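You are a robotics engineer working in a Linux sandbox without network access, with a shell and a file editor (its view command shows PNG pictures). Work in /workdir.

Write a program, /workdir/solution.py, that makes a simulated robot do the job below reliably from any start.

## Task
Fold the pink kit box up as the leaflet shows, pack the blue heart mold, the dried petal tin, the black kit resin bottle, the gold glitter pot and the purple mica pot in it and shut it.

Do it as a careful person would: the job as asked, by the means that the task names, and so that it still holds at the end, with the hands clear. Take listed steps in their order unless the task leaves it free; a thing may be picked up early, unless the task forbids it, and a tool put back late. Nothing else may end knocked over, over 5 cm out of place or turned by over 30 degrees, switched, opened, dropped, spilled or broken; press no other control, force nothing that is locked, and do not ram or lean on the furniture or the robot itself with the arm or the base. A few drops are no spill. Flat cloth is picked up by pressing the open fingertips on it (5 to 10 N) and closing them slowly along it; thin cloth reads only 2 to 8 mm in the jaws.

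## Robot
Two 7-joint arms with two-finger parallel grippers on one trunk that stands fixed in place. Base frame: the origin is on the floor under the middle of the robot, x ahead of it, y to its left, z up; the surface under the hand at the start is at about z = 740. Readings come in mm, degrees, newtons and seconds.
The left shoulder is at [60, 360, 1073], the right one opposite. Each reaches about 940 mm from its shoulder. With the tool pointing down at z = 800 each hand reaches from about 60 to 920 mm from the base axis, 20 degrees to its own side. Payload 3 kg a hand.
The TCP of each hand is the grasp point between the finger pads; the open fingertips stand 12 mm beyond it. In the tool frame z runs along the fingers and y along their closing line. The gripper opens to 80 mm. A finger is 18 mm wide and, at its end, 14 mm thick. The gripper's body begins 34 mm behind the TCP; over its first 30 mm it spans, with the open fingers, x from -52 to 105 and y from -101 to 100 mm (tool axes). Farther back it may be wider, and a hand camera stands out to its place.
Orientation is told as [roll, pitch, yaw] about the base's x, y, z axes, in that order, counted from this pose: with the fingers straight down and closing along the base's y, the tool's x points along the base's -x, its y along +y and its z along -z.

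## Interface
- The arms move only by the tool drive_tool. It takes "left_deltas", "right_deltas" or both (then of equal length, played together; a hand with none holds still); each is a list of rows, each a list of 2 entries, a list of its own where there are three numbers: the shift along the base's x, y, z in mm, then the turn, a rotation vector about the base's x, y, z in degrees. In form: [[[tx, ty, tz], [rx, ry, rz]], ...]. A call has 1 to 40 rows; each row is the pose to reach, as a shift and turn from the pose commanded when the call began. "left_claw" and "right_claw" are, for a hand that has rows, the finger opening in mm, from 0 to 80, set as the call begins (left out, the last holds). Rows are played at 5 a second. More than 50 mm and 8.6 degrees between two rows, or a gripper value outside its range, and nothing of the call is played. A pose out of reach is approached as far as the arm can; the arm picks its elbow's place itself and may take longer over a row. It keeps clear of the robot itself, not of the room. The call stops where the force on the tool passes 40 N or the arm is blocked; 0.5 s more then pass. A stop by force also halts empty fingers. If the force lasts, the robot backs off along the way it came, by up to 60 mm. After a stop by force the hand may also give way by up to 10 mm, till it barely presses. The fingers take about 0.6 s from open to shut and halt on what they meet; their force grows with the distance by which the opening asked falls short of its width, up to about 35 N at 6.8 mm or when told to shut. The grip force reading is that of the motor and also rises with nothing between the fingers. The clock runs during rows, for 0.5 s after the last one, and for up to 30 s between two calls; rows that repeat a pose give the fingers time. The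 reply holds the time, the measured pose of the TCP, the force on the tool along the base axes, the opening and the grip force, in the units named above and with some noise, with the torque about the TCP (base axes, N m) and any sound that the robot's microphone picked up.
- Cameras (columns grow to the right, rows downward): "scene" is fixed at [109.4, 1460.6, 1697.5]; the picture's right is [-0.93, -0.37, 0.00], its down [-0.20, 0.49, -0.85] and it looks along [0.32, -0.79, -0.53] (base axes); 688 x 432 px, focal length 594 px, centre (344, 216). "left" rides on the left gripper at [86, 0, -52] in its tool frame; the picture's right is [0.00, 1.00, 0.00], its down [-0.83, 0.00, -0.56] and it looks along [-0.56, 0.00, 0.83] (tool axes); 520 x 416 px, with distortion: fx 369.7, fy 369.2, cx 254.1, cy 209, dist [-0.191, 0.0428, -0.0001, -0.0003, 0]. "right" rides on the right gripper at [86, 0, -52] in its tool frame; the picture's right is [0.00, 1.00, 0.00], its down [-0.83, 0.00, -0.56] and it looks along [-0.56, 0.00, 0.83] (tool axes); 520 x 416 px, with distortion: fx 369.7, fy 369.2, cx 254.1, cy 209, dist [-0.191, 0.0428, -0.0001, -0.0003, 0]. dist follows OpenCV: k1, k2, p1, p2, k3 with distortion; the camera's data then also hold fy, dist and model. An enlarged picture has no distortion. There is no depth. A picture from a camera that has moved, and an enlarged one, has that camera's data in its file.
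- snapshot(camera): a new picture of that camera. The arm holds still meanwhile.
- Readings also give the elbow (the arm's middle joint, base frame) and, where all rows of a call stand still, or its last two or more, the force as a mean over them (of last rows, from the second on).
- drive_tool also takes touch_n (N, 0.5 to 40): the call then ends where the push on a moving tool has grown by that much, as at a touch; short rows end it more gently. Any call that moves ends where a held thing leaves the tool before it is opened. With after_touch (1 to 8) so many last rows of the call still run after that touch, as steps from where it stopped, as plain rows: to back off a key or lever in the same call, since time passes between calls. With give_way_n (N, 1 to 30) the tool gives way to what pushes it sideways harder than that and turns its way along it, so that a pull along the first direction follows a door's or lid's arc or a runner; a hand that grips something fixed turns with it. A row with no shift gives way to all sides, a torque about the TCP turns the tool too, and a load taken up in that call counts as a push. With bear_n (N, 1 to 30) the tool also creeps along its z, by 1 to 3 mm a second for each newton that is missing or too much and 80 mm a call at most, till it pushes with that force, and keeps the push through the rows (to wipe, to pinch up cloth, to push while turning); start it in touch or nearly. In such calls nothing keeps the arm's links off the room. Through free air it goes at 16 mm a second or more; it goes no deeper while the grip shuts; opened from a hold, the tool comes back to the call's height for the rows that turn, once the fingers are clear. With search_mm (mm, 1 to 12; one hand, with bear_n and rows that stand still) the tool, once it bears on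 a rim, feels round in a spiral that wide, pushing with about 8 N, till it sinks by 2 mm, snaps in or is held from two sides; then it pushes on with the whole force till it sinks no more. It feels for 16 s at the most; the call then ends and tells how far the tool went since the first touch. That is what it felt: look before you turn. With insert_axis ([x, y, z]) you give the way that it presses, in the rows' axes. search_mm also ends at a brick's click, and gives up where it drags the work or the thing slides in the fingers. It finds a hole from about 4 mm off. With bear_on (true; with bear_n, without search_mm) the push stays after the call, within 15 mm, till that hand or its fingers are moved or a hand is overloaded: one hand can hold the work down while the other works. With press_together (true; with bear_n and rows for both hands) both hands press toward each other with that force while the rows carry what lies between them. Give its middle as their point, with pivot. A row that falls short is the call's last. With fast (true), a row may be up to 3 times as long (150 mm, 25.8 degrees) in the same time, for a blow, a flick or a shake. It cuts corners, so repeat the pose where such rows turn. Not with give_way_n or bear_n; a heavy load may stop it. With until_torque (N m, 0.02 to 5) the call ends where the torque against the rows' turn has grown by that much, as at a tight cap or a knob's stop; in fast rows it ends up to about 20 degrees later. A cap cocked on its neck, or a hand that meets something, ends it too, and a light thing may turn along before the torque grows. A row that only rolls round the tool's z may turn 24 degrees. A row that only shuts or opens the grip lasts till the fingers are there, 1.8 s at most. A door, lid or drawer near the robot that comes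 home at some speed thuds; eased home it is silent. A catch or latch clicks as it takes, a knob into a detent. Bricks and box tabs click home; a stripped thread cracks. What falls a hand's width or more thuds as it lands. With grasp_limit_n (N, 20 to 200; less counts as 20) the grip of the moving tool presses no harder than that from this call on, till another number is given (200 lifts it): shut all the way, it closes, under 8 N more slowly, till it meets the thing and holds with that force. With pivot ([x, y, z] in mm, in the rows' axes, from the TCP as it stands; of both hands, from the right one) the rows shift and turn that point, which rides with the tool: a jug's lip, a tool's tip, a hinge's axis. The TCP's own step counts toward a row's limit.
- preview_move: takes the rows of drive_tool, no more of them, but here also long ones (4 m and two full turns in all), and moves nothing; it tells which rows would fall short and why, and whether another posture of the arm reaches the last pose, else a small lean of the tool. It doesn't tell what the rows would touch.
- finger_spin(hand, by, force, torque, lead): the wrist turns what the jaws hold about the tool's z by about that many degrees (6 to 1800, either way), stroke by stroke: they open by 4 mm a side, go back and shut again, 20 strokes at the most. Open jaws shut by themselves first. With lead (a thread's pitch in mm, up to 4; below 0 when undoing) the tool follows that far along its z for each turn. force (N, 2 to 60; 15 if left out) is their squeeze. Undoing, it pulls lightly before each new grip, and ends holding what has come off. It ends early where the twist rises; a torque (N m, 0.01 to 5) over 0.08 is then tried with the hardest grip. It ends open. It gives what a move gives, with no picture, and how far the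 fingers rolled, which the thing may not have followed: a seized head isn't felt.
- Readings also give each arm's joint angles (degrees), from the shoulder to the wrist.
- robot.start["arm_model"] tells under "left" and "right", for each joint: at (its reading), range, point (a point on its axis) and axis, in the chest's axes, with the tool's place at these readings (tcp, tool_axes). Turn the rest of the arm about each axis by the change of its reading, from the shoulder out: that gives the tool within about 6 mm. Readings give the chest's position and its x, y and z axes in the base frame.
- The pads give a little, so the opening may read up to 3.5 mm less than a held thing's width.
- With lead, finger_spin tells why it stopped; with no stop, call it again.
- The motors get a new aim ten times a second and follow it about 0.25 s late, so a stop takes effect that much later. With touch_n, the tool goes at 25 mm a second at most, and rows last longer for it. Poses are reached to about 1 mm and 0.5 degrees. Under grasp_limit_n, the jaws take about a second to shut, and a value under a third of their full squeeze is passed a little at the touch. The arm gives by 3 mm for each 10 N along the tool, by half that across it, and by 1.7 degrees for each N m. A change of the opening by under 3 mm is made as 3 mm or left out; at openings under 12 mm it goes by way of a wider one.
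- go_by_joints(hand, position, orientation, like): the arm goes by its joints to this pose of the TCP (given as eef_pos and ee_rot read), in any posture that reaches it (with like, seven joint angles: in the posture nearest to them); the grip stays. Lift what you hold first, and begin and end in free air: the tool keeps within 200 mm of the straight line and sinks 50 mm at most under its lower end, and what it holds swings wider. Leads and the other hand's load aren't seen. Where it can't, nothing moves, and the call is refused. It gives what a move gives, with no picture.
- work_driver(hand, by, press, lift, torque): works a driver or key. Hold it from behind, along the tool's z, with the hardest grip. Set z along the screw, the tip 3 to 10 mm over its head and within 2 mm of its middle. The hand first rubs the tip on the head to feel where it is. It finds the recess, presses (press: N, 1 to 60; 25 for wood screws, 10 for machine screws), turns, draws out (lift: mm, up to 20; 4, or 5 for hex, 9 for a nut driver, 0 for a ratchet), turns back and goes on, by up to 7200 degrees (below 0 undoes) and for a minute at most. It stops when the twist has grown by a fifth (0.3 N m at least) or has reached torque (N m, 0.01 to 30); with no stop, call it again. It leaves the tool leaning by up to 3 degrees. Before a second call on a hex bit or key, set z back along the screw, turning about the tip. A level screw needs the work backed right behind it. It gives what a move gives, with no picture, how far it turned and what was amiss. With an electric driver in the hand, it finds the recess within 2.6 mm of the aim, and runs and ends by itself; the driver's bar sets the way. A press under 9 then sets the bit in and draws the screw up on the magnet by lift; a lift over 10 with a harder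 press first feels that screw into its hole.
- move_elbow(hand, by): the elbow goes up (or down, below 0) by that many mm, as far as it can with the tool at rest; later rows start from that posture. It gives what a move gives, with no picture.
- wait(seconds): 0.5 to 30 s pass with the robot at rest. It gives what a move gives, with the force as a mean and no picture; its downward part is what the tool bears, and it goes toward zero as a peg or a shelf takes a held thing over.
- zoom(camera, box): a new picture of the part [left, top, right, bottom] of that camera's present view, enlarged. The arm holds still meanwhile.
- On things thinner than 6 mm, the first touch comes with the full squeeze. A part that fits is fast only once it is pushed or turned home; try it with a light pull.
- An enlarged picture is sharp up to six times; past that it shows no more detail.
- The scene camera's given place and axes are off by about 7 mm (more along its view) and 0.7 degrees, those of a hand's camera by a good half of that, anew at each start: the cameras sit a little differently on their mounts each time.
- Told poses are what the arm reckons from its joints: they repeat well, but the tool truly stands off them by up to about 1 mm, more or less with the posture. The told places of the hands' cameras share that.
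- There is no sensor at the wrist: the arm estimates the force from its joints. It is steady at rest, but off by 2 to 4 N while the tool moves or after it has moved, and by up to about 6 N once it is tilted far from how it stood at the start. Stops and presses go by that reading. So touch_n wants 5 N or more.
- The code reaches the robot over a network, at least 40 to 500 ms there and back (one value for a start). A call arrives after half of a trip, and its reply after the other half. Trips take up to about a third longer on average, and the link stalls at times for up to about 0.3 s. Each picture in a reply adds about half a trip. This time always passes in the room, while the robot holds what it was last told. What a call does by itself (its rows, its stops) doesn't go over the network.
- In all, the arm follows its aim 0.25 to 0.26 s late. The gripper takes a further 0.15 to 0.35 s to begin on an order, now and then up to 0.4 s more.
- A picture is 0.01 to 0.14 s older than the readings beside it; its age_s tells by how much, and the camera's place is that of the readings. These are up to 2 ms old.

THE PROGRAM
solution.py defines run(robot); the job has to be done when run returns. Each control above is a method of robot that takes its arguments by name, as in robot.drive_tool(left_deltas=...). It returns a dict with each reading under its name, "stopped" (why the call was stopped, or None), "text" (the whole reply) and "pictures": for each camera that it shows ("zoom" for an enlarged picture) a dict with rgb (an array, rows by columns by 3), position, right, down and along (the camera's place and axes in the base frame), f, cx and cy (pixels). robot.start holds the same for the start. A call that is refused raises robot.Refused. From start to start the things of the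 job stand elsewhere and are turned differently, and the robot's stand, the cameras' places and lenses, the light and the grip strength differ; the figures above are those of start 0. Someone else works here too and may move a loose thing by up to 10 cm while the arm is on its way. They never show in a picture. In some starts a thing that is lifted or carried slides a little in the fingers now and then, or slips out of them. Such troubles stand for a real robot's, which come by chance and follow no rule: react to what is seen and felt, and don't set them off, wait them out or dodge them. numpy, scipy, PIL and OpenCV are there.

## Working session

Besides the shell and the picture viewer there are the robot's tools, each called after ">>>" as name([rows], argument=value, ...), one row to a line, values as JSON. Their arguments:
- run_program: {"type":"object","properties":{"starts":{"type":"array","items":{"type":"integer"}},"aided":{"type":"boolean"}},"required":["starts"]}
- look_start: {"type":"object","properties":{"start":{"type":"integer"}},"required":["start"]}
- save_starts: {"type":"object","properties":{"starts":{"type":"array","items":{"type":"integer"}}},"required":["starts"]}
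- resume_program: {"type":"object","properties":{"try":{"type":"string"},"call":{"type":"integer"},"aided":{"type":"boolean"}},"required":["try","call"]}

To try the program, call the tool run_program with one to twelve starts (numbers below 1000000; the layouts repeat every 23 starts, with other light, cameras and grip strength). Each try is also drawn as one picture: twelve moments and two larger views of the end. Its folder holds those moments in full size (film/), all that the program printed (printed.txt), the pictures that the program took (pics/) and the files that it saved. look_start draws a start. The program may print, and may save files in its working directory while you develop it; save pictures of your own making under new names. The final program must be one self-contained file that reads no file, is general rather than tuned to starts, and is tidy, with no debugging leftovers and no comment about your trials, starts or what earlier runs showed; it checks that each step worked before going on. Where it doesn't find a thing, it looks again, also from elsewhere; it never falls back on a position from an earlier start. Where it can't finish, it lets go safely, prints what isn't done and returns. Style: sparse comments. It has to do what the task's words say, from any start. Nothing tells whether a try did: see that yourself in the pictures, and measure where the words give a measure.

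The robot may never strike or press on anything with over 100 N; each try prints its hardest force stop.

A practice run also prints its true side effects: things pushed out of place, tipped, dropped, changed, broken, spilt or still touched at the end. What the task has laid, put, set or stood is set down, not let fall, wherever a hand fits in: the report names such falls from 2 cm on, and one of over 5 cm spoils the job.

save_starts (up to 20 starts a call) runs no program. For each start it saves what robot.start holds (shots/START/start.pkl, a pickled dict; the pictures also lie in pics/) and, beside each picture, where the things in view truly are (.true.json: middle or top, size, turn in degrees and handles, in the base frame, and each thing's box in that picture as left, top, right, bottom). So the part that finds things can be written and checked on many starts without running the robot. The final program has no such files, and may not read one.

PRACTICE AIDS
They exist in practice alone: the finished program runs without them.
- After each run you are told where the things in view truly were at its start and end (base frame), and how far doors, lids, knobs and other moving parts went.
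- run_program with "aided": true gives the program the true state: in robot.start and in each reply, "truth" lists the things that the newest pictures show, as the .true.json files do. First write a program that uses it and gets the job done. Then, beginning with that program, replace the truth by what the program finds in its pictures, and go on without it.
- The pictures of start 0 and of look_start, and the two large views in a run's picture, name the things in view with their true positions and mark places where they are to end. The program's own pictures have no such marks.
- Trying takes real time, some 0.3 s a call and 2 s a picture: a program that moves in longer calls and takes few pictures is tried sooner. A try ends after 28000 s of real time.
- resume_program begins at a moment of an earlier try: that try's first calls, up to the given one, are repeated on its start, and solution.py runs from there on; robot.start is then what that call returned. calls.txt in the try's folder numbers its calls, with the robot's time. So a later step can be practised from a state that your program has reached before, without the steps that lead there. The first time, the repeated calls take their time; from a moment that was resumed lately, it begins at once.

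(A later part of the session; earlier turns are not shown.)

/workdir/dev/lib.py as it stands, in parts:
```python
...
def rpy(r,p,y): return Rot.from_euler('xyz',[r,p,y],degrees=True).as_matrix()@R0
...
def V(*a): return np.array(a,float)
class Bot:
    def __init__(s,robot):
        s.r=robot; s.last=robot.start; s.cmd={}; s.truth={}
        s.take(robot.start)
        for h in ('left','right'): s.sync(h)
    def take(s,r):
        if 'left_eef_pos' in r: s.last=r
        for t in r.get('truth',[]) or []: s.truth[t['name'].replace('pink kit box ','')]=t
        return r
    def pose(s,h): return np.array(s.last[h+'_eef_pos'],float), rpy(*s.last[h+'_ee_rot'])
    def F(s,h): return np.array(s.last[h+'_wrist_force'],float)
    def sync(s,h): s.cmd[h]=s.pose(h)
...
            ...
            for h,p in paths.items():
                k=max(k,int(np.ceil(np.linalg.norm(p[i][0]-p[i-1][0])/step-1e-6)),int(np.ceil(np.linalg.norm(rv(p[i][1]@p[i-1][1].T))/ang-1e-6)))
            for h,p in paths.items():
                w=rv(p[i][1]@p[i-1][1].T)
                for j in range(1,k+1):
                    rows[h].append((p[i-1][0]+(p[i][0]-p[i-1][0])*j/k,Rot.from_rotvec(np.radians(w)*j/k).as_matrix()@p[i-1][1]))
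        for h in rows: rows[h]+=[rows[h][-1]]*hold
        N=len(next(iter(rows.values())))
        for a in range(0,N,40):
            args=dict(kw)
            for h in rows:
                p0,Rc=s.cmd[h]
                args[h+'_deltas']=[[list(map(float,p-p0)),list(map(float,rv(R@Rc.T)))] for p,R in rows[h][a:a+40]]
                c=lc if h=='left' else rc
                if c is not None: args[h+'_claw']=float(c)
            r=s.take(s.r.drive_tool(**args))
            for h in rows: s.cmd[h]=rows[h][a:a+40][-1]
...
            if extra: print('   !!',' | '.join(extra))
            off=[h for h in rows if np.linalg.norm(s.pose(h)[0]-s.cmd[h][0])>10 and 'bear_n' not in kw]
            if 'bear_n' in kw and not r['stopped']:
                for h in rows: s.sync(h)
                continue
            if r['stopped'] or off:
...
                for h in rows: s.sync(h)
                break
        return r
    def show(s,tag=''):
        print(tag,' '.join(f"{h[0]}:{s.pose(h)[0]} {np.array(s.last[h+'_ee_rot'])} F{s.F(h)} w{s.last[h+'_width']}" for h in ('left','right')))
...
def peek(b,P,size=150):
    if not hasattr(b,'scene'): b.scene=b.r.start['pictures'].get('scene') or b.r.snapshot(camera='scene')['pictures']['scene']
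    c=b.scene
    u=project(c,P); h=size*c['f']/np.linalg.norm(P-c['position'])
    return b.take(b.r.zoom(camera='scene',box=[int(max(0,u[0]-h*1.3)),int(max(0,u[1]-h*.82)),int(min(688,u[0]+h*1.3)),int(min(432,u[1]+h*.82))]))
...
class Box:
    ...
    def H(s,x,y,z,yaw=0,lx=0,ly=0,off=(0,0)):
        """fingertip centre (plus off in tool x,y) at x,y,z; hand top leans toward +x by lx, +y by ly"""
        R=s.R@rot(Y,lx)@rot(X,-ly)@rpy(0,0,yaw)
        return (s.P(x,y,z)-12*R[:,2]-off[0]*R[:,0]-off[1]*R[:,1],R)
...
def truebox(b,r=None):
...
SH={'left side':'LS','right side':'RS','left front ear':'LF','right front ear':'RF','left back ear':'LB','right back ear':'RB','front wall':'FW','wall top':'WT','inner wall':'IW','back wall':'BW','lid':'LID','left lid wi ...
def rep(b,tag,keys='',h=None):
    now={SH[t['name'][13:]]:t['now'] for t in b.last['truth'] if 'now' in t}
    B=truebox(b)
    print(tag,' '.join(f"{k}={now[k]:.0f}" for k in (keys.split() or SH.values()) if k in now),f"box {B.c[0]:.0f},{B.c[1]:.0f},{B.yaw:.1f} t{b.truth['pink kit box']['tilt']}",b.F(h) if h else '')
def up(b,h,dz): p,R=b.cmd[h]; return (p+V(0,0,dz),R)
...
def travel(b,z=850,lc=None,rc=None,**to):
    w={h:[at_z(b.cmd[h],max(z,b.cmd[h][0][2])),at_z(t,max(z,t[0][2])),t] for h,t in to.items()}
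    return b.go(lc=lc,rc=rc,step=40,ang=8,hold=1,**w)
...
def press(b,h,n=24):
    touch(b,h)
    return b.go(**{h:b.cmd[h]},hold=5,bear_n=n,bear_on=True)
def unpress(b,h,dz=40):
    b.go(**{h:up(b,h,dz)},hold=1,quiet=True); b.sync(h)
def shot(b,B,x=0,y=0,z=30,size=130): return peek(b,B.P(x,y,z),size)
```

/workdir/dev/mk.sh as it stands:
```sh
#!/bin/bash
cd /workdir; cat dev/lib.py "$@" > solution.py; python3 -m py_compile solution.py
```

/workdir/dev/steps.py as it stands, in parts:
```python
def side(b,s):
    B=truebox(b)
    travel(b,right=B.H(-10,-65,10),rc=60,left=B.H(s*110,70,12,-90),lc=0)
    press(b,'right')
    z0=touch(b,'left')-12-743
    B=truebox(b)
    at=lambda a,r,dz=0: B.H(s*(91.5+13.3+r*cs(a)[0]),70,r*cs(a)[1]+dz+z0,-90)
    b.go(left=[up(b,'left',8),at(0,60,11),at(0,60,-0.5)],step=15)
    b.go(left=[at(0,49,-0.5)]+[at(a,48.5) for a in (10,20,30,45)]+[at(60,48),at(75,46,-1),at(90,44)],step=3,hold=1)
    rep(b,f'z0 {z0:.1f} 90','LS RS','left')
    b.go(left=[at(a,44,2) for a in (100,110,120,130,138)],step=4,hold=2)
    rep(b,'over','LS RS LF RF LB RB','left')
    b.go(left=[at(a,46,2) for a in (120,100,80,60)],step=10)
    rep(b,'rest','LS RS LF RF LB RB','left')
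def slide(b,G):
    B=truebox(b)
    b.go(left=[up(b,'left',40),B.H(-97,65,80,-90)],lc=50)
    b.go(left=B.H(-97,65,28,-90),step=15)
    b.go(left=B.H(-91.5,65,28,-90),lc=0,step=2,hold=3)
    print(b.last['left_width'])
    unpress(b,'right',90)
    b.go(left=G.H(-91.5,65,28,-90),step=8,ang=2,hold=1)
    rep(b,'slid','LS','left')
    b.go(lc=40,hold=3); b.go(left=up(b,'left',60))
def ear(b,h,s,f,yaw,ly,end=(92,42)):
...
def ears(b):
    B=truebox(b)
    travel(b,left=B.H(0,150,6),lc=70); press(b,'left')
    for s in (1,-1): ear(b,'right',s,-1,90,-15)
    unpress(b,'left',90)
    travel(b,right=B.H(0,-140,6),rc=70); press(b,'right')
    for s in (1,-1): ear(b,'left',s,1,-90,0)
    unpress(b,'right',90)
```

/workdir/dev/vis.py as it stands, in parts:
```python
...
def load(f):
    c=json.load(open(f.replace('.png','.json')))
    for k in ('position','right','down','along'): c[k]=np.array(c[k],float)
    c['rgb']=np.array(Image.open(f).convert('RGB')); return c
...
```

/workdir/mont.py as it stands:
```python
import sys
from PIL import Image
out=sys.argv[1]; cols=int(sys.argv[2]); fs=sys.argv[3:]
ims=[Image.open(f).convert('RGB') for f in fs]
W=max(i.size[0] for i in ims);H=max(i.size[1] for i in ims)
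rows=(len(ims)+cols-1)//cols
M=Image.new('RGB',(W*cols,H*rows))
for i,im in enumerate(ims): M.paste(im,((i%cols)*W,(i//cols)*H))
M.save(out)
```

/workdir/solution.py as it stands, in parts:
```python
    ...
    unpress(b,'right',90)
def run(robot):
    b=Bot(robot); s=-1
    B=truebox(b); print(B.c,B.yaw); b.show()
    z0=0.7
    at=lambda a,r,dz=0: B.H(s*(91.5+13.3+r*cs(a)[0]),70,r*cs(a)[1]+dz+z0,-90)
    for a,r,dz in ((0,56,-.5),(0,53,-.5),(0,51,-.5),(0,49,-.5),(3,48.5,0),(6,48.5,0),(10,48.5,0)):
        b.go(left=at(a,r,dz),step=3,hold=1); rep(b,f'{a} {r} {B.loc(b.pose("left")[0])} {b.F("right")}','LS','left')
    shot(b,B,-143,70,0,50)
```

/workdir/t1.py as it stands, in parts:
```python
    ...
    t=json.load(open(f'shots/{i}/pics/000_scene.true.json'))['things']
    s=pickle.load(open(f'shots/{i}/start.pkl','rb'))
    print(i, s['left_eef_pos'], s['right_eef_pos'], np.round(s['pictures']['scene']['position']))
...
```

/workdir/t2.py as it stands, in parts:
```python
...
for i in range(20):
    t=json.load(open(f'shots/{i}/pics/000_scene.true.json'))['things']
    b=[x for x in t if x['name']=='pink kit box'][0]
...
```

```bash
cd /workdir
cat >> dev/lib.py <<'E'
SHOULDER={'left':V(60,360,1073),'right':V(60,-360,1073)}
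def unit(v): return v/np.linalg.norm(v)
def skeleton(h,pose):
    p,R=pose; z=R[:,2]; S=SHOULDER[h]; A=p-207*z; E=S+V(100,0,300)
    for _ in range(4):
        u=E-A; u=unit(u-z*(u@z)); W=A+88*u
        d=np.linalg.norm(W-S); e=(W-S)/d; n=unit(Z-e*e[2])
        a=min(326.6,(326.6**2-392.8**2+d*d)/(2*d)); E=S+a*e+n*np.sqrt(326.6**2-a*a)
    return A,W,E,d
HB=[((-10,-30,-34),(10,30,12)),((-21,-101,-64),(21,101,-34)),((-27,-101,-113),(27,101,-64)),((-37,-45,-138),(37,90,-100)),((-15,-101,-123),(15,0,-100)),((-52,-17,-81),(-29,17,-46)),((74,-18,-81),(110,18,-47)),((27,-8,-100),(80,8,-65))]
HBc=np.array([(V(*a)+V(*c))/2 for a,c in HB]); HBs=np.array([(V(*c)-V(*a))/2 for a,c in HB])
HP=np.concatenate([np.stack(np.meshgrid(*[np.linspace(a[i],c[i],2+int((c[i]-a[i])/15)) for i in range(3)]),-1).reshape(-1,3) for a,c in HB])
def spheres(h,pose):
    A,W,E,d=skeleton(h,pose); p,R=pose; z=R[:,2]; t=np.linspace(0,1,8)[:,None]
    ax=unit(np.cross(z,W-A))
    C=np.concatenate([p-z*(140+t*100),A+t*(W-A),W+t*(E-W)*.5,W+(.5+.5*t)*(E-W),[W+35*ax,W-35*ax]])
    return C,np.r_[[46]*8,[50]*8,[62]*8,[62]*8,[55]*2]
def boxdist(pose,Q):
    q=np.abs(((Q-pose[0])@pose[1])[:,None]-HBc)-HBs
    return (np.linalg.norm(np.maximum(q,0),axis=-1)+np.minimum(q.max(-1),0)).min(1)
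def clearance(l,r):
    Cl,rl=spheres('left',l); Cr,rr=spheres('right',r)
    return min((np.linalg.norm(Cl[:,None]-Cr,axis=-1)-rl[:,None]-rr).min(),(boxdist(l,Cr)-rr).min(),(boxdist(r,Cl)-rl).min(),boxdist(l,r[0]+HP@r[1].T).min(),boxdist(r,l[0]+HP@l[1].T).min())
def audit(b,rows):
    import sys
    N=len(next(iter(rows.values()))); idx=sorted(set(list(range(0,N,2))+[N-1]))
    c=[(clearance(*[rows[h][i] if h in rows else b.pose(h) for h in ('left','right')]),i) for i in idx]
    d=max(skeleton(h,rows[h][i])[3] for h in rows for i in idx)
    if min(c)[0]<8 or d>712:
        f=sys._getframe(2); w=[]
        while f and len(w)<3: w.append(f'{f.f_code.co_name}:{f.f_lineno}'); f=f.f_back
        print(f'   ?? clearance {min(c)[0]:.0f} row {min(c)[1]}/{N} reach {d:.0f}',w)
E
python3 - <<'E'
s=open('dev/lib.py').read()
s=s.replace("        for a in range(0,N,40):\n","        audit(s,rows)\n        for a in range(0,N,40):\n")
s=s.replace("            if extra: print('   !!',' | '.join(extra))\n","            if extra: print('   !!',' | '.join(extra))\n            if r['stopped'] and 'passed its limit' in r['stopped']: raise Abort()\n")
s=s.replace("class Bot:","class Abort(Exception): pass\nclass Bot:")
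s+='''
def run(robot):
    b=Bot(robot)
    try: main(b)
    except Abort: b.show('abort')
def need(b,k,lo):
    if getattr(b.r,'mock',0): return
    now={SH[t['name'][13:]]:t['now'] for t in b.last['truth'] if 'now' in t}
    if now.get(k,999)<lo: raise Abort()
'''
open('dev/lib.py','w').write(s)
s=open('dev/steps.py').read()
s=s.replace("    b.go(left=[up(b,'left',8),at(0,60,11),at(0,60,-0.5)],step=15)\n    b.go(left=[at(0,49,-0.5)]","    b.go(left=[up(b,'left',8),at(0,60,11),at(0,60,4)],step=15,hold=1)\n    b.go(left=[at(0,59,1.5),at(0,57,-0.5),at(0,49,-0.5)]")
s=s.replace("    b.go(left=[at(a,44,2) for a in (100","    need(b,'LS' if s<0 else 'RS',60)\n    b.go(left=[at(a,44,2) for a in (100")
s=s.replace("    rep(b,'slid'","    if getattr(b.r,'mock',0): b.r.put(G); b.take(b.r.reply())\n    rep(b,'slid'")
s=s.replace("    travel(b,right=B.H(-10,-65,10),rc=60,left=B.H(s*110,70,12,-90),lc=0)\n    press(b,'right')\n","    travel(b,right=B.H(-10,-65,10),rc=60,left=B.H(s*110,70,12,-90),lc=0)\n    press(b,'right')\n")
s=s.replace("b.go(lc=40,hold=3); b.go(left=up(b,'left',60))","b.go(lc=40,hold=3); b.go(left=up(b,'left',60))")
s=s.replace("    unpress(b,'right',90)\n    b.go(left=G.H","    unpress(b,'right',60)\n    b.go(right=(V(540,-100,900),rpy(0,0,0)))\n    b.go(left=G.H")
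s=s.replace("    travel(b,right=B.H(-10,-65,10),rc=60,left=B.H(s*110,70,12,-90),lc=0)\n","    travel(b,left=B.H(s*110,70,12,-90),lc=0)\n    travel(b,right=B.H(-10,-65,10),rc=60)\n")
s=s.replace("    travel(b,left=B.H(0,150,6),lc=70)","    travel(b,left=B.H(0,150,10),lc=70)").replace("B.H(0,-140,6)","B.H(0,-140,10)")
open('dev/steps.py','w').write(s)
E
cat > dev/mock.py <<'E'
import sys,pickle,json,numpy as np,runpy,io,contextlib
from scipy.spatial.transform import Rotation as Rot
G=runpy.run_path('solution.py')
class Mock:
    mock=1
    class Refused(Exception): pass
    def __init__(s,i):
        st=pickle.load(open(f'shots/{i}/start.pkl','rb'))
        s.p={h:(np.array(st[h+'_eef_pos']),G['rpy'](*st[h+'_ee_rot'])) for h in ('left','right')}
        s.T=[t for t in json.load(open(f'shots/{i}/pics/000_scene.true.json'))['things'] if 'now' not in t]
        s.w={'left':80,'right':80}; s.start=s.reply(); s.start['pictures']=st['pictures']
    def put(s,B): s.T[0].update(centre=list(B.c),yaw=B.yaw)
    def reply(s):
        r=dict(stopped=None,text='time_s',truth=s.T,pictures={})
        for h,(p,R) in s.p.items():
            r[h+'_eef_pos']=list(p); r[h+'_ee_rot']=list(Rot.from_matrix(R@G['R0']).as_euler('xyz',degrees=True)); r[h+'_wrist_force']=[0,0,0]; r[h+'_width']=s.w[h]
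        return r
    def drive_tool(s,**k):
        stop=None
        for h in s.p:
            if h+'_deltas' in k:
                d=k[h+'_deltas'][-1]; p,R=s.p[h]; p=p+d[0]
                if 'touch_n' in k and p[2]<755: p[2]=755; stop='as much as was asked'
                s.p[h]=(p,Rot.from_rotvec(d[1],degrees=True).as_matrix()@R); s.w[h]=k.get(h+'_claw',s.w[h])
        r=s.reply(); r['stopped']=stop; return r
    def zoom(s,**k): return s.reply()
    def wait(s,**k): return s.reply()
for i in map(int,sys.argv[1:]):
    o=io.StringIO()
    with contextlib.redirect_stdout(o): G['run'](Mock(i))
    print(i); print('\n'.join(l for l in o.getvalue().split('\n') if '??' in l or 'abort' in l))
E
sed -i 's/^def run(robot):/def main(b):/; /b=Bot(robot)/d' dev/e1.py
cat > dev/e1.py <<'E'
def main(b):
    side(b,-1)
    slide(b,Box((595,215),-8))
    side(b,1)
    unpress(b,'right',90)
    ears(b)
    shot(b,truebox(b),size=170)
E
dev/mk.sh dev/steps.py dev/e1.py; python3 dev/mock.py 1 19; grep -n "def side" solution.py
```

```text
1
   ?? clearance -3 row 12/15 reach 695 ['travel:116', 'side:168', 'main:212']
   ?? clearance -3 row 0/7 reach 698 ['touch:117', 'press:119', 'side:169']
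   ?? clearance -3 row 0/6 reach 696 ['press:120', 'side:169', 'main:212']
   ?? clearance -3 row 0/7 reach 460 ['touch:117', 'side:170', 'main:212']
   ?? clearance -3 row 0/7 reach 455 ['side:173', 'main:212', 'run:159']
   ?? clearance 7 row 32/35 reach 454 ['side:174', 'main:212', 'run:159']
   ?? clearance 7 row 8/12 reach 487 ['side:177', 'main:212', 'run:159']
   ?? clearance 7 row 6/8 reach 481 ['side:179', 'main:212', 'run:159']
   ?? clearance 8 row 3/4 reach 456 ['slide:183', 'main:213', 'run:159']
   ?? clearance 2 row 2/4 reach 462 ['slide:184', 'main:213', 'run:159']
   ?? clearance 2 row 0/6 reach 467 ['slide:185', 'main:213', 'run:159']
   ?? clearance -8 row 0/3 reach 692 ['unpress:122', 'slide:187', 'main:213']
   ?? clearance -39 row 8/12 reach 647 ['travel:116', 'side:168', 'main:214']
   ?? clearance 0 row 0/7 reach 651 ['touch:117', 'press:119', 'side:169']
   ?? clearance 0 row 0/6 reach 649 ['press:120', 'side:169', 'main:214']
   ?? clearance -0 row 2/7 reach 585 ['touch:117', 'side:170', 'main:214']
   ?? clearance 0 row 0/7 reach 636 ['side:173', 'main:214', 'run:159']
   ?? clearance 3 row 34/35 reach 636 ['side:174', 'main:214', 'run:159']
   ?? clearance -1 row 6/12 reach 567 ['side:177', 'main:214', 'run:159']
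   ?? clearance -1 row 0/8 reach 594 ['side:179', 'main:214', 'run:159']
   ?? clearance -31 row 2/4 reach 644 ['unpress:122', 'main:215', 'run:159']
   ?? clearance -9 row 6/18 reach 591 ['travel:116', 'ears:205', 'main:216']
19
   ?? clearance -3 row 10/14 reach 684 ['travel:116', 'side:168', 'main:212']
   ?? clearance -3 row 0/7 reach 688 ['touch:117', 'press:119', 'side:169']
   ?? clearance -3 row 0/6 reach 685 ['press:120', 'side:169', 'main:212']
   ?? clearance -3 row 0/7 reach 408 ['touch:117', 'side:170', 'main:212']
   ?? clearance -3 row 0/7 reach 403 ['side:173', 'main:212', 'run:159']
   ?? clearance 5 row 34/35 reach 398 ['side:174', 'main:212', 'run:159']
   ?? clearance 5 row 0/12 reach 418 ['side:177', 'main:212', 'run:159']
   ?? clearance 5 row 4/8 reach 414 ['side:179', 'main:212', 'run:159']
   ?? clearance 0 row 3/4 reach 402 ['slide:183', 'main:213', 'run:159']
   ?? clearance -1 row 3/4 reach 409 ['slide:184', 'main:213', 'run:159']
   ?? clearance -1 row 0/6 reach 412 ['slide:185', 'main:213', 'run:159']
   ?? clearance -8 row 0/3 reach 681 ['unpress:122', 'slide:187', 'main:213']
   ?? clearance 3 row 0/9 reach 652 ['slide:188', 'main:213', 'run:159']
   ?? clearance -39 row 8/12 reach 647 ['travel:116', 'side:168', 'main:214']
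   ?? clearance 0 row 0/7 reach 651 ['touch:117', 'press:119', 'side:169']
   ?? clearance 0 row 0/6 reach 649 ['press:120', 'side:169', 'main:214']
   ?? clearance -0 row 2/7 reach 585 ['touch:117', 'side:170', 'main:214']
   ?? clearance 0 row 0/7 reach 636 ['side:173', 'main:214', 'run:159']
   ?? clearance 3 row 34/35 reach 636 ['side:174', 'main:214', 'run:159']
   ?? clearance -1 row 6/12 reach 567 ['side:177', 'main:214', 'run:159']
   ?? clearance -1 row 0/8 reach 594 ['side:179', 'main:214', 'run:159']
   ?? clearance -31 row 2/4 reach 644 ['unpress:122', 'main:215', 'run:159']
   ?? clearance -9 row 6/18 reach 591 ['travel:116', 'ears:205', 'main:216']
165:def side(b,s):
```

```bash
cd /workdir; ls; cat dev/lib.py
```

```text
__pycache__
dev
mont.py
pics
runs
shots
solution.py
start0
t1.py
t2.py
t3.py
t4.py
import numpy as np, cv2, time
from scipy.spatial.transform import Rotation as Rot, Slerp
np.set_printoptions(suppress=True,linewidth=200,precision=1)
R0=np.diag([-1.,1,-1])
def rpy(r,p,y): return Rot.from_euler('xyz',[r,p,y],degrees=True).as_matrix()@R0
def rot(axis,deg):
    a=np.array(axis,float); return Rot.from_rotvec(a/np.linalg.norm(a)*np.radians(deg)).as_matrix()
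def rv(R): return np.degrees(Rot.from_matrix(R).as_rotvec())
X,Y,Z=np.eye(3)
def V(*a): return np.array(a,float)
class Abort(Exception): pass
class Bot:
    def __init__(s,robot):
        s.r=robot; s.last=robot.start; s.cmd={}; s.truth={}
        s.take(robot.start)
        for h in ('left','right'): s.sync(h)
    def take(s,r):
        if 'left_eef_pos' in r: s.last=r
        for t in r.get('truth',[]) or []: s.truth[t['name'].replace('pink kit box ','')]=t
        return r
    def pose(s,h): return np.array(s.last[h+'_eef_pos'],float), rpy(*s.last[h+'_ee_rot'])
    def F(s,h): return np.array(s.last[h+'_wrist_force'],float)
    def sync(s,h): s.cmd[h]=s.pose(h)
    def go(s,left=None,right=None,lc=None,rc=None,step=30,ang=7,hold=0,quiet=False,**kw):
        paths={}
        for h,w in (('left',left),('right',right)):
            if w is not None: paths[h]=[s.cmd[h]]+(w if isinstance(w,list) else [w])
            elif (lc if h=='left' else rc) is not None: paths[h]=[s.cmd[h]]*2
        n=max(len(p) for p in paths.values())
        for h in paths: paths[h]+= [paths[h][-1]]*(n-len(paths[h]))
        rows={h:[] for h in paths}
        for i in range(1,n):
            k=1
            for h,p in paths.items():
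                k=max(k,int(np.ceil(np.linalg.norm(p[i][0]-p[i-1][0])/step-1e-6)),int(np.ceil(np.linalg.norm(rv(p[i][1]@p[i-1][1].T))/ang-1e-6)))
            for h,p in paths.items():
                w=rv(p[i][1]@p[i-1][1].T)
                for j in range(1,k+1):
                    rows[h].append((p[i-1][0]+(p[i][0]-p[i-1][0])*j/k,Rot.from_rotvec(np.radians(w)*j/k).as_matrix()@p[i-1][1]))
        for h in rows: rows[h]+=[rows[h][-1]]*hold
        N=len(next(iter(rows.values())))
        audit(s,rows)
        for a in range(0,N,40):
            args=dict(kw)
            for h in rows:
                p0,Rc=s.cmd[h]
                args[h+'_deltas']=[[list(map(float,p-p0)),list(map(float,rv(R@Rc.T)))] for p,R in rows[h][a:a+40]]
                c=lc if h=='left' else rc
                if c is not None: args[h+'_claw']=float(c)
            r=s.take(s.r.drive_tool(**args))
            for h in rows: s.cmd[h]=rows[h][a:a+40][-1]
            extra=[l for l in r['text'].split('\n') if not l.startswith(('time_s','left_','right_','chest','left joints allow','right joints allow','stops so far')) and 'as much as was asked' not in l]
            if extra: print('   !!',' | '.join(extra))
            if r['stopped'] and 'passed its limit' in r['stopped']: raise Abort()
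            off=[h for h in rows if np.linalg.norm(s.pose(h)[0]-s.cmd[h][0])>10 and 'bear_n' not in kw]
            if 'bear_n' in kw and not r['stopped']:
                for h in rows: s.sync(h)
                continue
            if r['stopped'] or off:
                if off and not r['stopped'] and not quiet: print('   !! off',off,[s.pose(h)[0]-s.cmd[h][0] for h in off])
                for h in rows: s.sync(h)
                break
        return r
    def show(s,tag=''):
        print(tag,' '.join(f"{h[0]}:{s.pose(h)[0]} {np.array(s.last[h+'_ee_rot'])} F{s.F(h)} w{s.last[h+'_width']}" for h in ('left','right')))
    def angles(s):
        return {k:t['now'] for k,t in s.truth.items() if 'now' in t}
def project(c,P):
    d=np.asarray(P,float)-c['position']; z=d@c['along']; x=d@c['right']/z; y=d@c['down']/z
    if 'dist' in c:
        k1,k2,p1,p2,k3=c['dist']; r2=x*x+y*y; s=1+k1*r2+k2*r2*r2+k3*r2**3
        x,y=x*s+2*p1*x*y+p2*(r2+2*x*x),y*s+p1*(r2+2*y*y)+2*p2*x*y
    return np.stack([c['cx']+c['f']*x,c['cy']+c.get('fy',c['f'])*y],-1)
def peek(b,P,size=150):
    if not hasattr(b,'scene'): b.scene=b.r.start['pictures'].get('scene') or b.r.snapshot(camera='scene')['pictures']['scene']
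    c=b.scene
    u=project(c,P); h=size*c['f']/np.linalg.norm(P-c['position'])
    return b.take(b.r.zoom(camera='scene',box=[int(max(0,u[0]-h*1.3)),int(max(0,u[1]-h*.82)),int(min(688,u[0]+h*1.3)),int(min(432,u[1]+h*.82))]))
def tip(P,R): return (P-12*R[:,2],R)
def cs(a): return np.cos(np.radians(a)),np.sin(np.radians(a))
def boxc(b): return V(*b.truth['pink kit box']['centre'])

def preview(b,**poses):
    args={}
    for h,(p,R) in poses.items():
        p0,Rc=b.cmd[h]; args[h+'_deltas']=[[list(map(float,p-p0)),list(map(float,rv(R@Rc.T)))]]
    return b.r.preview_move(**args)['text']

class Box:
    def __init__(s,c,yaw): s.c=V(c[0],c[1],740.); s.yaw=yaw; s.R=rot(Z,yaw)
    def P(s,x,y,z=0): return s.c+s.R@V(x,y,z)
    def loc(s,P): return s.R.T@(P-s.c)
    def H(s,x,y,z,yaw=0,lx=0,ly=0,off=(0,0)):
        """fingertip centre (plus off in tool x,y) at x,y,z; hand top leans toward +x by lx, +y by ly"""
        R=s.R@rot(Y,lx)@rot(X,-ly)@rpy(0,0,yaw)
        return (s.P(x,y,z)-12*R[:,2]-off[0]*R[:,0]-off[1]*R[:,1],R)
PIV={'back wall':(0,86.6),'right side':(91.5,0),'left side':(-91.5,0),'front wall':(0,-86.6)}
def truebox(b,r=None):
    T={t['name'].replace('pink kit box ',''):t for t in (r or b.last)['truth']}
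    t=b.truth['pink kit box']; A=[(0,0)];B=[t['centre'][:2]]
    for k,v in PIV.items():
        if k in T: A.append(v);B.append(T[k]['pivot'][:2])
    A=np.array(A,float);B=np.array(B,float); yaw=t['yaw']
    if len(A)>=4:
        a=A-A.mean(0);c=B-B.mean(0); yaw=(yaw+2*np.degrees(np.arctan2((a[:,0]*c[:,1]-a[:,1]*c[:,0]).sum(),(a*c).sum())))/3
    return Box((B-A@rot(Z,yaw)[:2,:2].T).mean(0),yaw)
SH={'left side':'LS','right side':'RS','left front ear':'LF','right front ear':'RF','left back ear':'LB','right back ear':'RB','front wall':'FW','wall top':'WT','inner wall':'IW','back wall':'BW','lid':'LID','left lid wing':'LW','right lid wing':'RW','lid flap':'FL'}
def rep(b,tag,keys='',h=None):
    now={SH[t['name'][13:]]:t['now'] for t in b.last['truth'] if 'now' in t}
    B=truebox(b)
    print(tag,' '.join(f"{k}={now[k]:.0f}" for k in (keys.split() or SH.values()) if k in now),f"box {B.c[0]:.0f},{B.c[1]:.0f},{B.yaw:.1f} t{b.truth['pink kit box']['tilt']}",b.F(h) if h else '')
def up(b,h,dz): p,R=b.cmd[h]; return (p+V(0,0,dz),R)
def at_z(pose,z): p,R=pose; return (V(p[0],p[1],z),R)
def travel(b,z=850,lc=None,rc=None,**to):
    w={h:[at_z(b.cmd[h],max(z,b.cmd[h][0][2])),at_z(t,max(z,t[0][2])),t] for h,t in to.items()}
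    return b.go(lc=lc,rc=rc,step=40,ang=8,hold=1,**w)
def touch(b,h,d=20,n=6): b.go(**{h:up(b,h,-d)},step=3,touch_n=n); return b.pose(h)[0][2]
def press(b,h,n=24):
    touch(b,h)
    return b.go(**{h:b.cmd[h]},hold=5,bear_n=n,bear_on=True)
def unpress(b,h,dz=40):
    b.go(**{h:up(b,h,dz)},hold=1,quiet=True); b.sync(h)
def shot(b,B,x=0,y=0,z=30,size=130): return peek(b,B.P(x,y,z),size)
SHOULDER={'left':V(60,360,1073),'right':V(60,-360,1073)}
def unit(v): return v/np.linalg.norm(v)
def skeleton(h,pose):
    p,R=pose; z=R[:,2]; S=SHOULDER[h]; A=p-207*z; E=S+V(100,0,300)
    for _ in range(4):
        u=E-A; u=unit(u-z*(u@z)); W=A+88*u
        d=np.linalg.norm(W-S); e=(W-S)/d; n=unit(Z-e*e[2])
        a=min(326.6,(326.6**2-392.8**2+d*d)/(2*d)); E=S+a*e+n*np.sqrt(326.6**2-a*a)
    return A,W,E,d
HB=[((-10,-30,-34),(10,30,12)),((-21,-101,-64),(21,101,-34)),((-27,-101,-113),(27,101,-64)),((-37,-45,-138),(37,90,-100)),((-15,-101,-123),(15,0,-100)),((-52,-17,-81),(-29,17,-46)),((74,-18,-81),(110,18,-47)),((27,-8,-100),(80,8,-65))]
HBc=np.array([(V(*a)+V(*c))/2 for a,c in HB]); HBs=np.array([(V(*c)-V(*a))/2 for a,c in HB])
HP=np.concatenate([np.stack(np.meshgrid(*[np.linspace(a[i],c[i],2+int((c[i]-a[i])/15)) for i in range(3)]),-1).reshape(-1,3) for a,c in HB])
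def spheres(h,pose):
    A,W,E,d=skeleton(h,pose); p,R=pose; z=R[:,2]; t=np.linspace(0,1,8)[:,None]
    ax=unit(np.cross(z,W-A))
    C=np.concatenate([p-z*(140+t*100),A+t*(W-A),W+t*(E-W)*.5,W+(.5+.5*t)*(E-W),[W+35*ax,W-35*ax]])
    return C,np.r_[[46]*8,[50]*8,[62]*8,[62]*8,[55]*2]
def boxdist(pose,Q):
    q=np.abs(((Q-pose[0])@pose[1])[:,None]-HBc)-HBs
    return (np.linalg.norm(np.maximum(q,0),axis=-1)+np.minimum(q.max(-1),0)).min(1)
def clearance(l,r):
    Cl,rl=spheres('left',l); Cr,rr=spheres('right',r)
    return min((np.linalg.norm(Cl[:,None]-Cr,axis=-1)-rl[:,None]-rr).min(),(boxdist(l,Cr)-rr).min(),(boxdist(r,Cl)-rl).min(),boxdist(l,r[0]+HP@r[1].T).min(),boxdist(r,l[0]+HP@l[1].T).min())
def audit(b,rows):
    import sys
    N=len(next(iter(rows.values()))); idx=sorted(set(list(range(0,N,2))+[N-1]))
    c=[(clearance(*[rows[h][i] if h in rows else b.pose(h) for h in ('left','right')]),i) for i in idx]
    d=max(skeleton(h,rows[h][i])[3] for h in rows for i in idx)
    if min(c)[0]<8 or d>712:
        f=sys._getframe(2); w=[]
        while f and len(w)<3: w.append(f'{f.f_code.co_name}:{f.f_lineno}'); f=f.f_back
        print(f'   ?? clearance {min(c)[0]:.0f} row {min(c)[1]}/{N} reach {d:.0f}',w)

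def run(robot):
    b=Bot(robot)
    try: main(b)
    except Abort: b.show('abort')
def need(b,k,lo):
    if getattr(b.r,'mock',0): return
    now={SH[t['name'][13:]]:t['now'] for t in b.last['truth'] if 'now' in t}
    if now.get(k,999)<lo: raise Abort()
```

```bash
cd /workdir; cat dev/steps.py; cat dev/e1.py; cat dev/mock.py; cat dev/last.sh; cat dev/mk.sh; cat dev/vis.py
```

```text
def side(b,s):
    B=truebox(b)
    travel(b,left=B.H(s*110,70,12,-90),lc=0)
    travel(b,right=B.H(-10,-65,10),rc=60)
    press(b,'right')
    z0=touch(b,'left')-12-743
    B=truebox(b)
    at=lambda a,r,dz=0: B.H(s*(91.5+13.3+r*cs(a)[0]),70,r*cs(a)[1]+dz+z0,-90)
    b.go(left=[up(b,'left',8),at(0,60,11),at(0,60,4)],step=15,hold=1)
    b.go(left=[at(0,59,1.5),at(0,57,-0.5),at(0,49,-0.5)]+[at(a,48.5) for a in (10,20,30,45)]+[at(60,48),at(75,46,-1),at(90,44)],step=3,hold=1)
    rep(b,f'z0 {z0:.1f} 90','LS RS','left')
    need(b,'LS' if s<0 else 'RS',60)
    b.go(left=[at(a,44,2) for a in (100,110,120,130,138)],step=4,hold=2)
    rep(b,'over','LS RS LF RF LB RB','left')
    b.go(left=[at(a,46,2) for a in (120,100,80,60)],step=10)
    rep(b,'rest','LS RS LF RF LB RB','left')
def slide(b,G):
    B=truebox(b)
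    b.go(left=[up(b,'left',40),B.H(-97,65,80,-90)],lc=50)
    b.go(left=B.H(-97,65,28,-90),step=15)
    b.go(left=B.H(-91.5,65,28,-90),lc=0,step=2,hold=3)
    print(b.last['left_width'])
    unpress(b,'right',60)
    b.go(right=(V(540,-100,900),rpy(0,0,0)))
    b.go(left=G.H(-91.5,65,28,-90),step=8,ang=2,hold=1)
    if getattr(b.r,'mock',0): b.r.put(G); b.take(b.r.reply())
    rep(b,'slid','LS','left')
    b.go(lc=40,hold=3); b.go(left=up(b,'left',60))
def ear(b,h,s,f,yaw,ly,end=(92,42)):
    B=truebox(b)
    H=lambda x,y,z=36: B.H(s*x,f*y,z,yaw,0,ly)
    travel(b,z=840,**{h:H(135,122),h[0]+'c':0})
    b.go(**{h:[H(100,126),H(75,118),H(60,100),H(58,75),H(70,52)]},step=8,hold=1)
    rep(b,'ear mid','LS RS LF RF LB RB',h)
    b.go(**{h:H(*end)},step=5,hold=2)
    rep(b,'ear end','LS RS LF RF LB RB',h)
    b.go(**{h:[H(66,46),H(55,46,80)]},step=10,hold=2)
    rep(b,'ear rest','LS RS LF RF LB RB',h)
def ears(b):
    B=truebox(b)
    travel(b,left=B.H(0,150,10),lc=70); press(b,'left')
    for s in (1,-1): ear(b,'right',s,-1,90,-15)
    unpress(b,'left',90)
    travel(b,right=B.H(0,-140,10),rc=70); press(b,'right')
    for s in (1,-1): ear(b,'left',s,1,-90,0)
    unpress(b,'right',90)
def main(b):
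    side(b,-1)
    slide(b,Box((595,215),-8))
    side(b,1)
    unpress(b,'right',90)
    ears(b)
    shot(b,truebox(b),size=170)
import sys,pickle,json,numpy as np,runpy,io,contextlib
from scipy.spatial.transform import Rotation as Rot
G=runpy.run_path('solution.py')
class Mock:
    mock=1
    class Refused(Exception): pass
    def __init__(s,i):
        st=pickle.load(open(f'shots/{i}/start.pkl','rb'))
        s.p={h:(np.array(st[h+'_eef_pos']),G['rpy'](*st[h+'_ee_rot'])) for h in ('left','right')}
        s.T=[t for t in json.load(open(f'shots/{i}/pics/000_scene.true.json'))['things'] if 'now' not in t]
        s.w={'left':80,'right':80}; s.start=s.reply(); s.start['pictures']=st['pictures']
    def put(s,B): s.T[0].update(centre=list(B.c),yaw=B.yaw)
    def reply(s):
        r=dict(stopped=None,text='time_s',truth=s.T,pictures={})
        for h,(p,R) in s.p.items():
            r[h+'_eef_pos']=list(p); r[h+'_ee_rot']=list(Rot.from_matrix(R@G['R0']).as_euler('xyz',degrees=True)); r[h+'_wrist_force']=[0,0,0]; r[h+'_width']=s.w[h]
        return r
    def drive_tool(s,**k):
        stop=None
        for h in s.p:
            if h+'_deltas' in k:
                d=k[h+'_deltas'][-1]; p,R=s.p[h]; p=p+d[0]
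                if 'touch_n' in k and p[2]<755: p[2]=755; stop='as much as was asked'
                s.p[h]=(p,Rot.from_rotvec(d[1],degrees=True).as_matrix()@R); s.w[h]=k.get(h+'_claw',s.w[h])
        r=s.reply(); r['stopped']=stop; return r
    def zoom(s,**k): return s.reply()
    def wait(s,**k): return s.reply()
for i in map(int,sys.argv[1:]):
    o=io.StringIO()
    with contextlib.redirect_stdout(o): G['run'](Mock(i))
    print(i); print('\n'.join(l for l in o.getvalue().split('\n') if '??' in l or 'abort' in l))
#!/bin/bash
cd /workdir; d=$(ls -d runs/* | tail -1); [ -n "$1" ] && head -$1 $d/printed.txt; python3 mont.py pics/a.png ${2:-2} $(ls $d/pics/*.png | grep -v /000_ | tail -${3:-6})
#!/bin/bash
cd /workdir; cat dev/lib.py "$@" > solution.py; python3 -m py_compile solution.py
import numpy as np, cv2, json
from PIL import Image
def load(f):
    c=json.load(open(f.replace('.png','.json')))
    for k in ('position','right','down','along'): c[k]=np.array(c[k],float)
    c['rgb']=np.array(Image.open(f).convert('RGB')); return c
def project(c,P):
    d=np.asarray(P,float)-c['position']; z=d@c['along']; x=d@c['right']/z; y=d@c['down']/z
    if 'dist' in c:
        k1,k2,p1,p2,k3=c['dist']; r2=x*x+y*y; s=1+k1*r2+k2*r2*r2+k3*r2**3
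        x,y=x*s+2*p1*x*y+p2*(r2+2*x*x),y*s+p1*(r2+2*y*y)+2*p2*x*y
    return np.stack([c['cx']+c['f']*x,c['cy']+c.get('fy',c['f'])*y],-1)
def ortho(c,o,ex,ey,xr,yr,res):
    xs=np.arange(xr[0],xr[1],res); ys=np.arange(yr[1],yr[0],-res)
    P=np.array(o,float)+xs[None,:,None]*np.array(ex,float)+ys[:,None,None]*np.array(ey,float)
    uv=(project(c,P)-0.5).astype(np.float32)
    return cv2.remap(c['rgb'],uv[...,0],uv[...,1],cv2.INTER_CUBIC)
def grid(im,xr,yr,res,step=10):
    o=im.copy()
    for x in range(int(np.ceil(xr[0]/step))*step,int(xr[1]),step):
        u=int(round((x-xr[0])/res)); cv2.line(o,(u,0),(u,im.shape[0]),(0,0,255) if x%50==0 else (0,120,0),1)
    for y in range(int(np.ceil(yr[0]/step))*step,int(yr[1]),step):
        v=int(round((yr[1]-y)/res)); cv2.line(o,(0,v),(im.shape[1],v),(0,0,255) if y%50==0 else (0,120,0),1)
    o=cv2.addWeighted(o,0.3,im,0.7,0)
    for x in range(int(np.ceil(xr[0]/50))*50,int(xr[1]),50): cv2.putText(o,str(x),(int((x-xr[0])/res),12),0,0.45,(255,255,0),1)
    for y in range(int(np.ceil(yr[0]/50))*50,int(yr[1]),50): cv2.putText(o,str(y),(0,int((yr[1]-y)/res)),0,0.45,(255,255,0),1)
    return o
```

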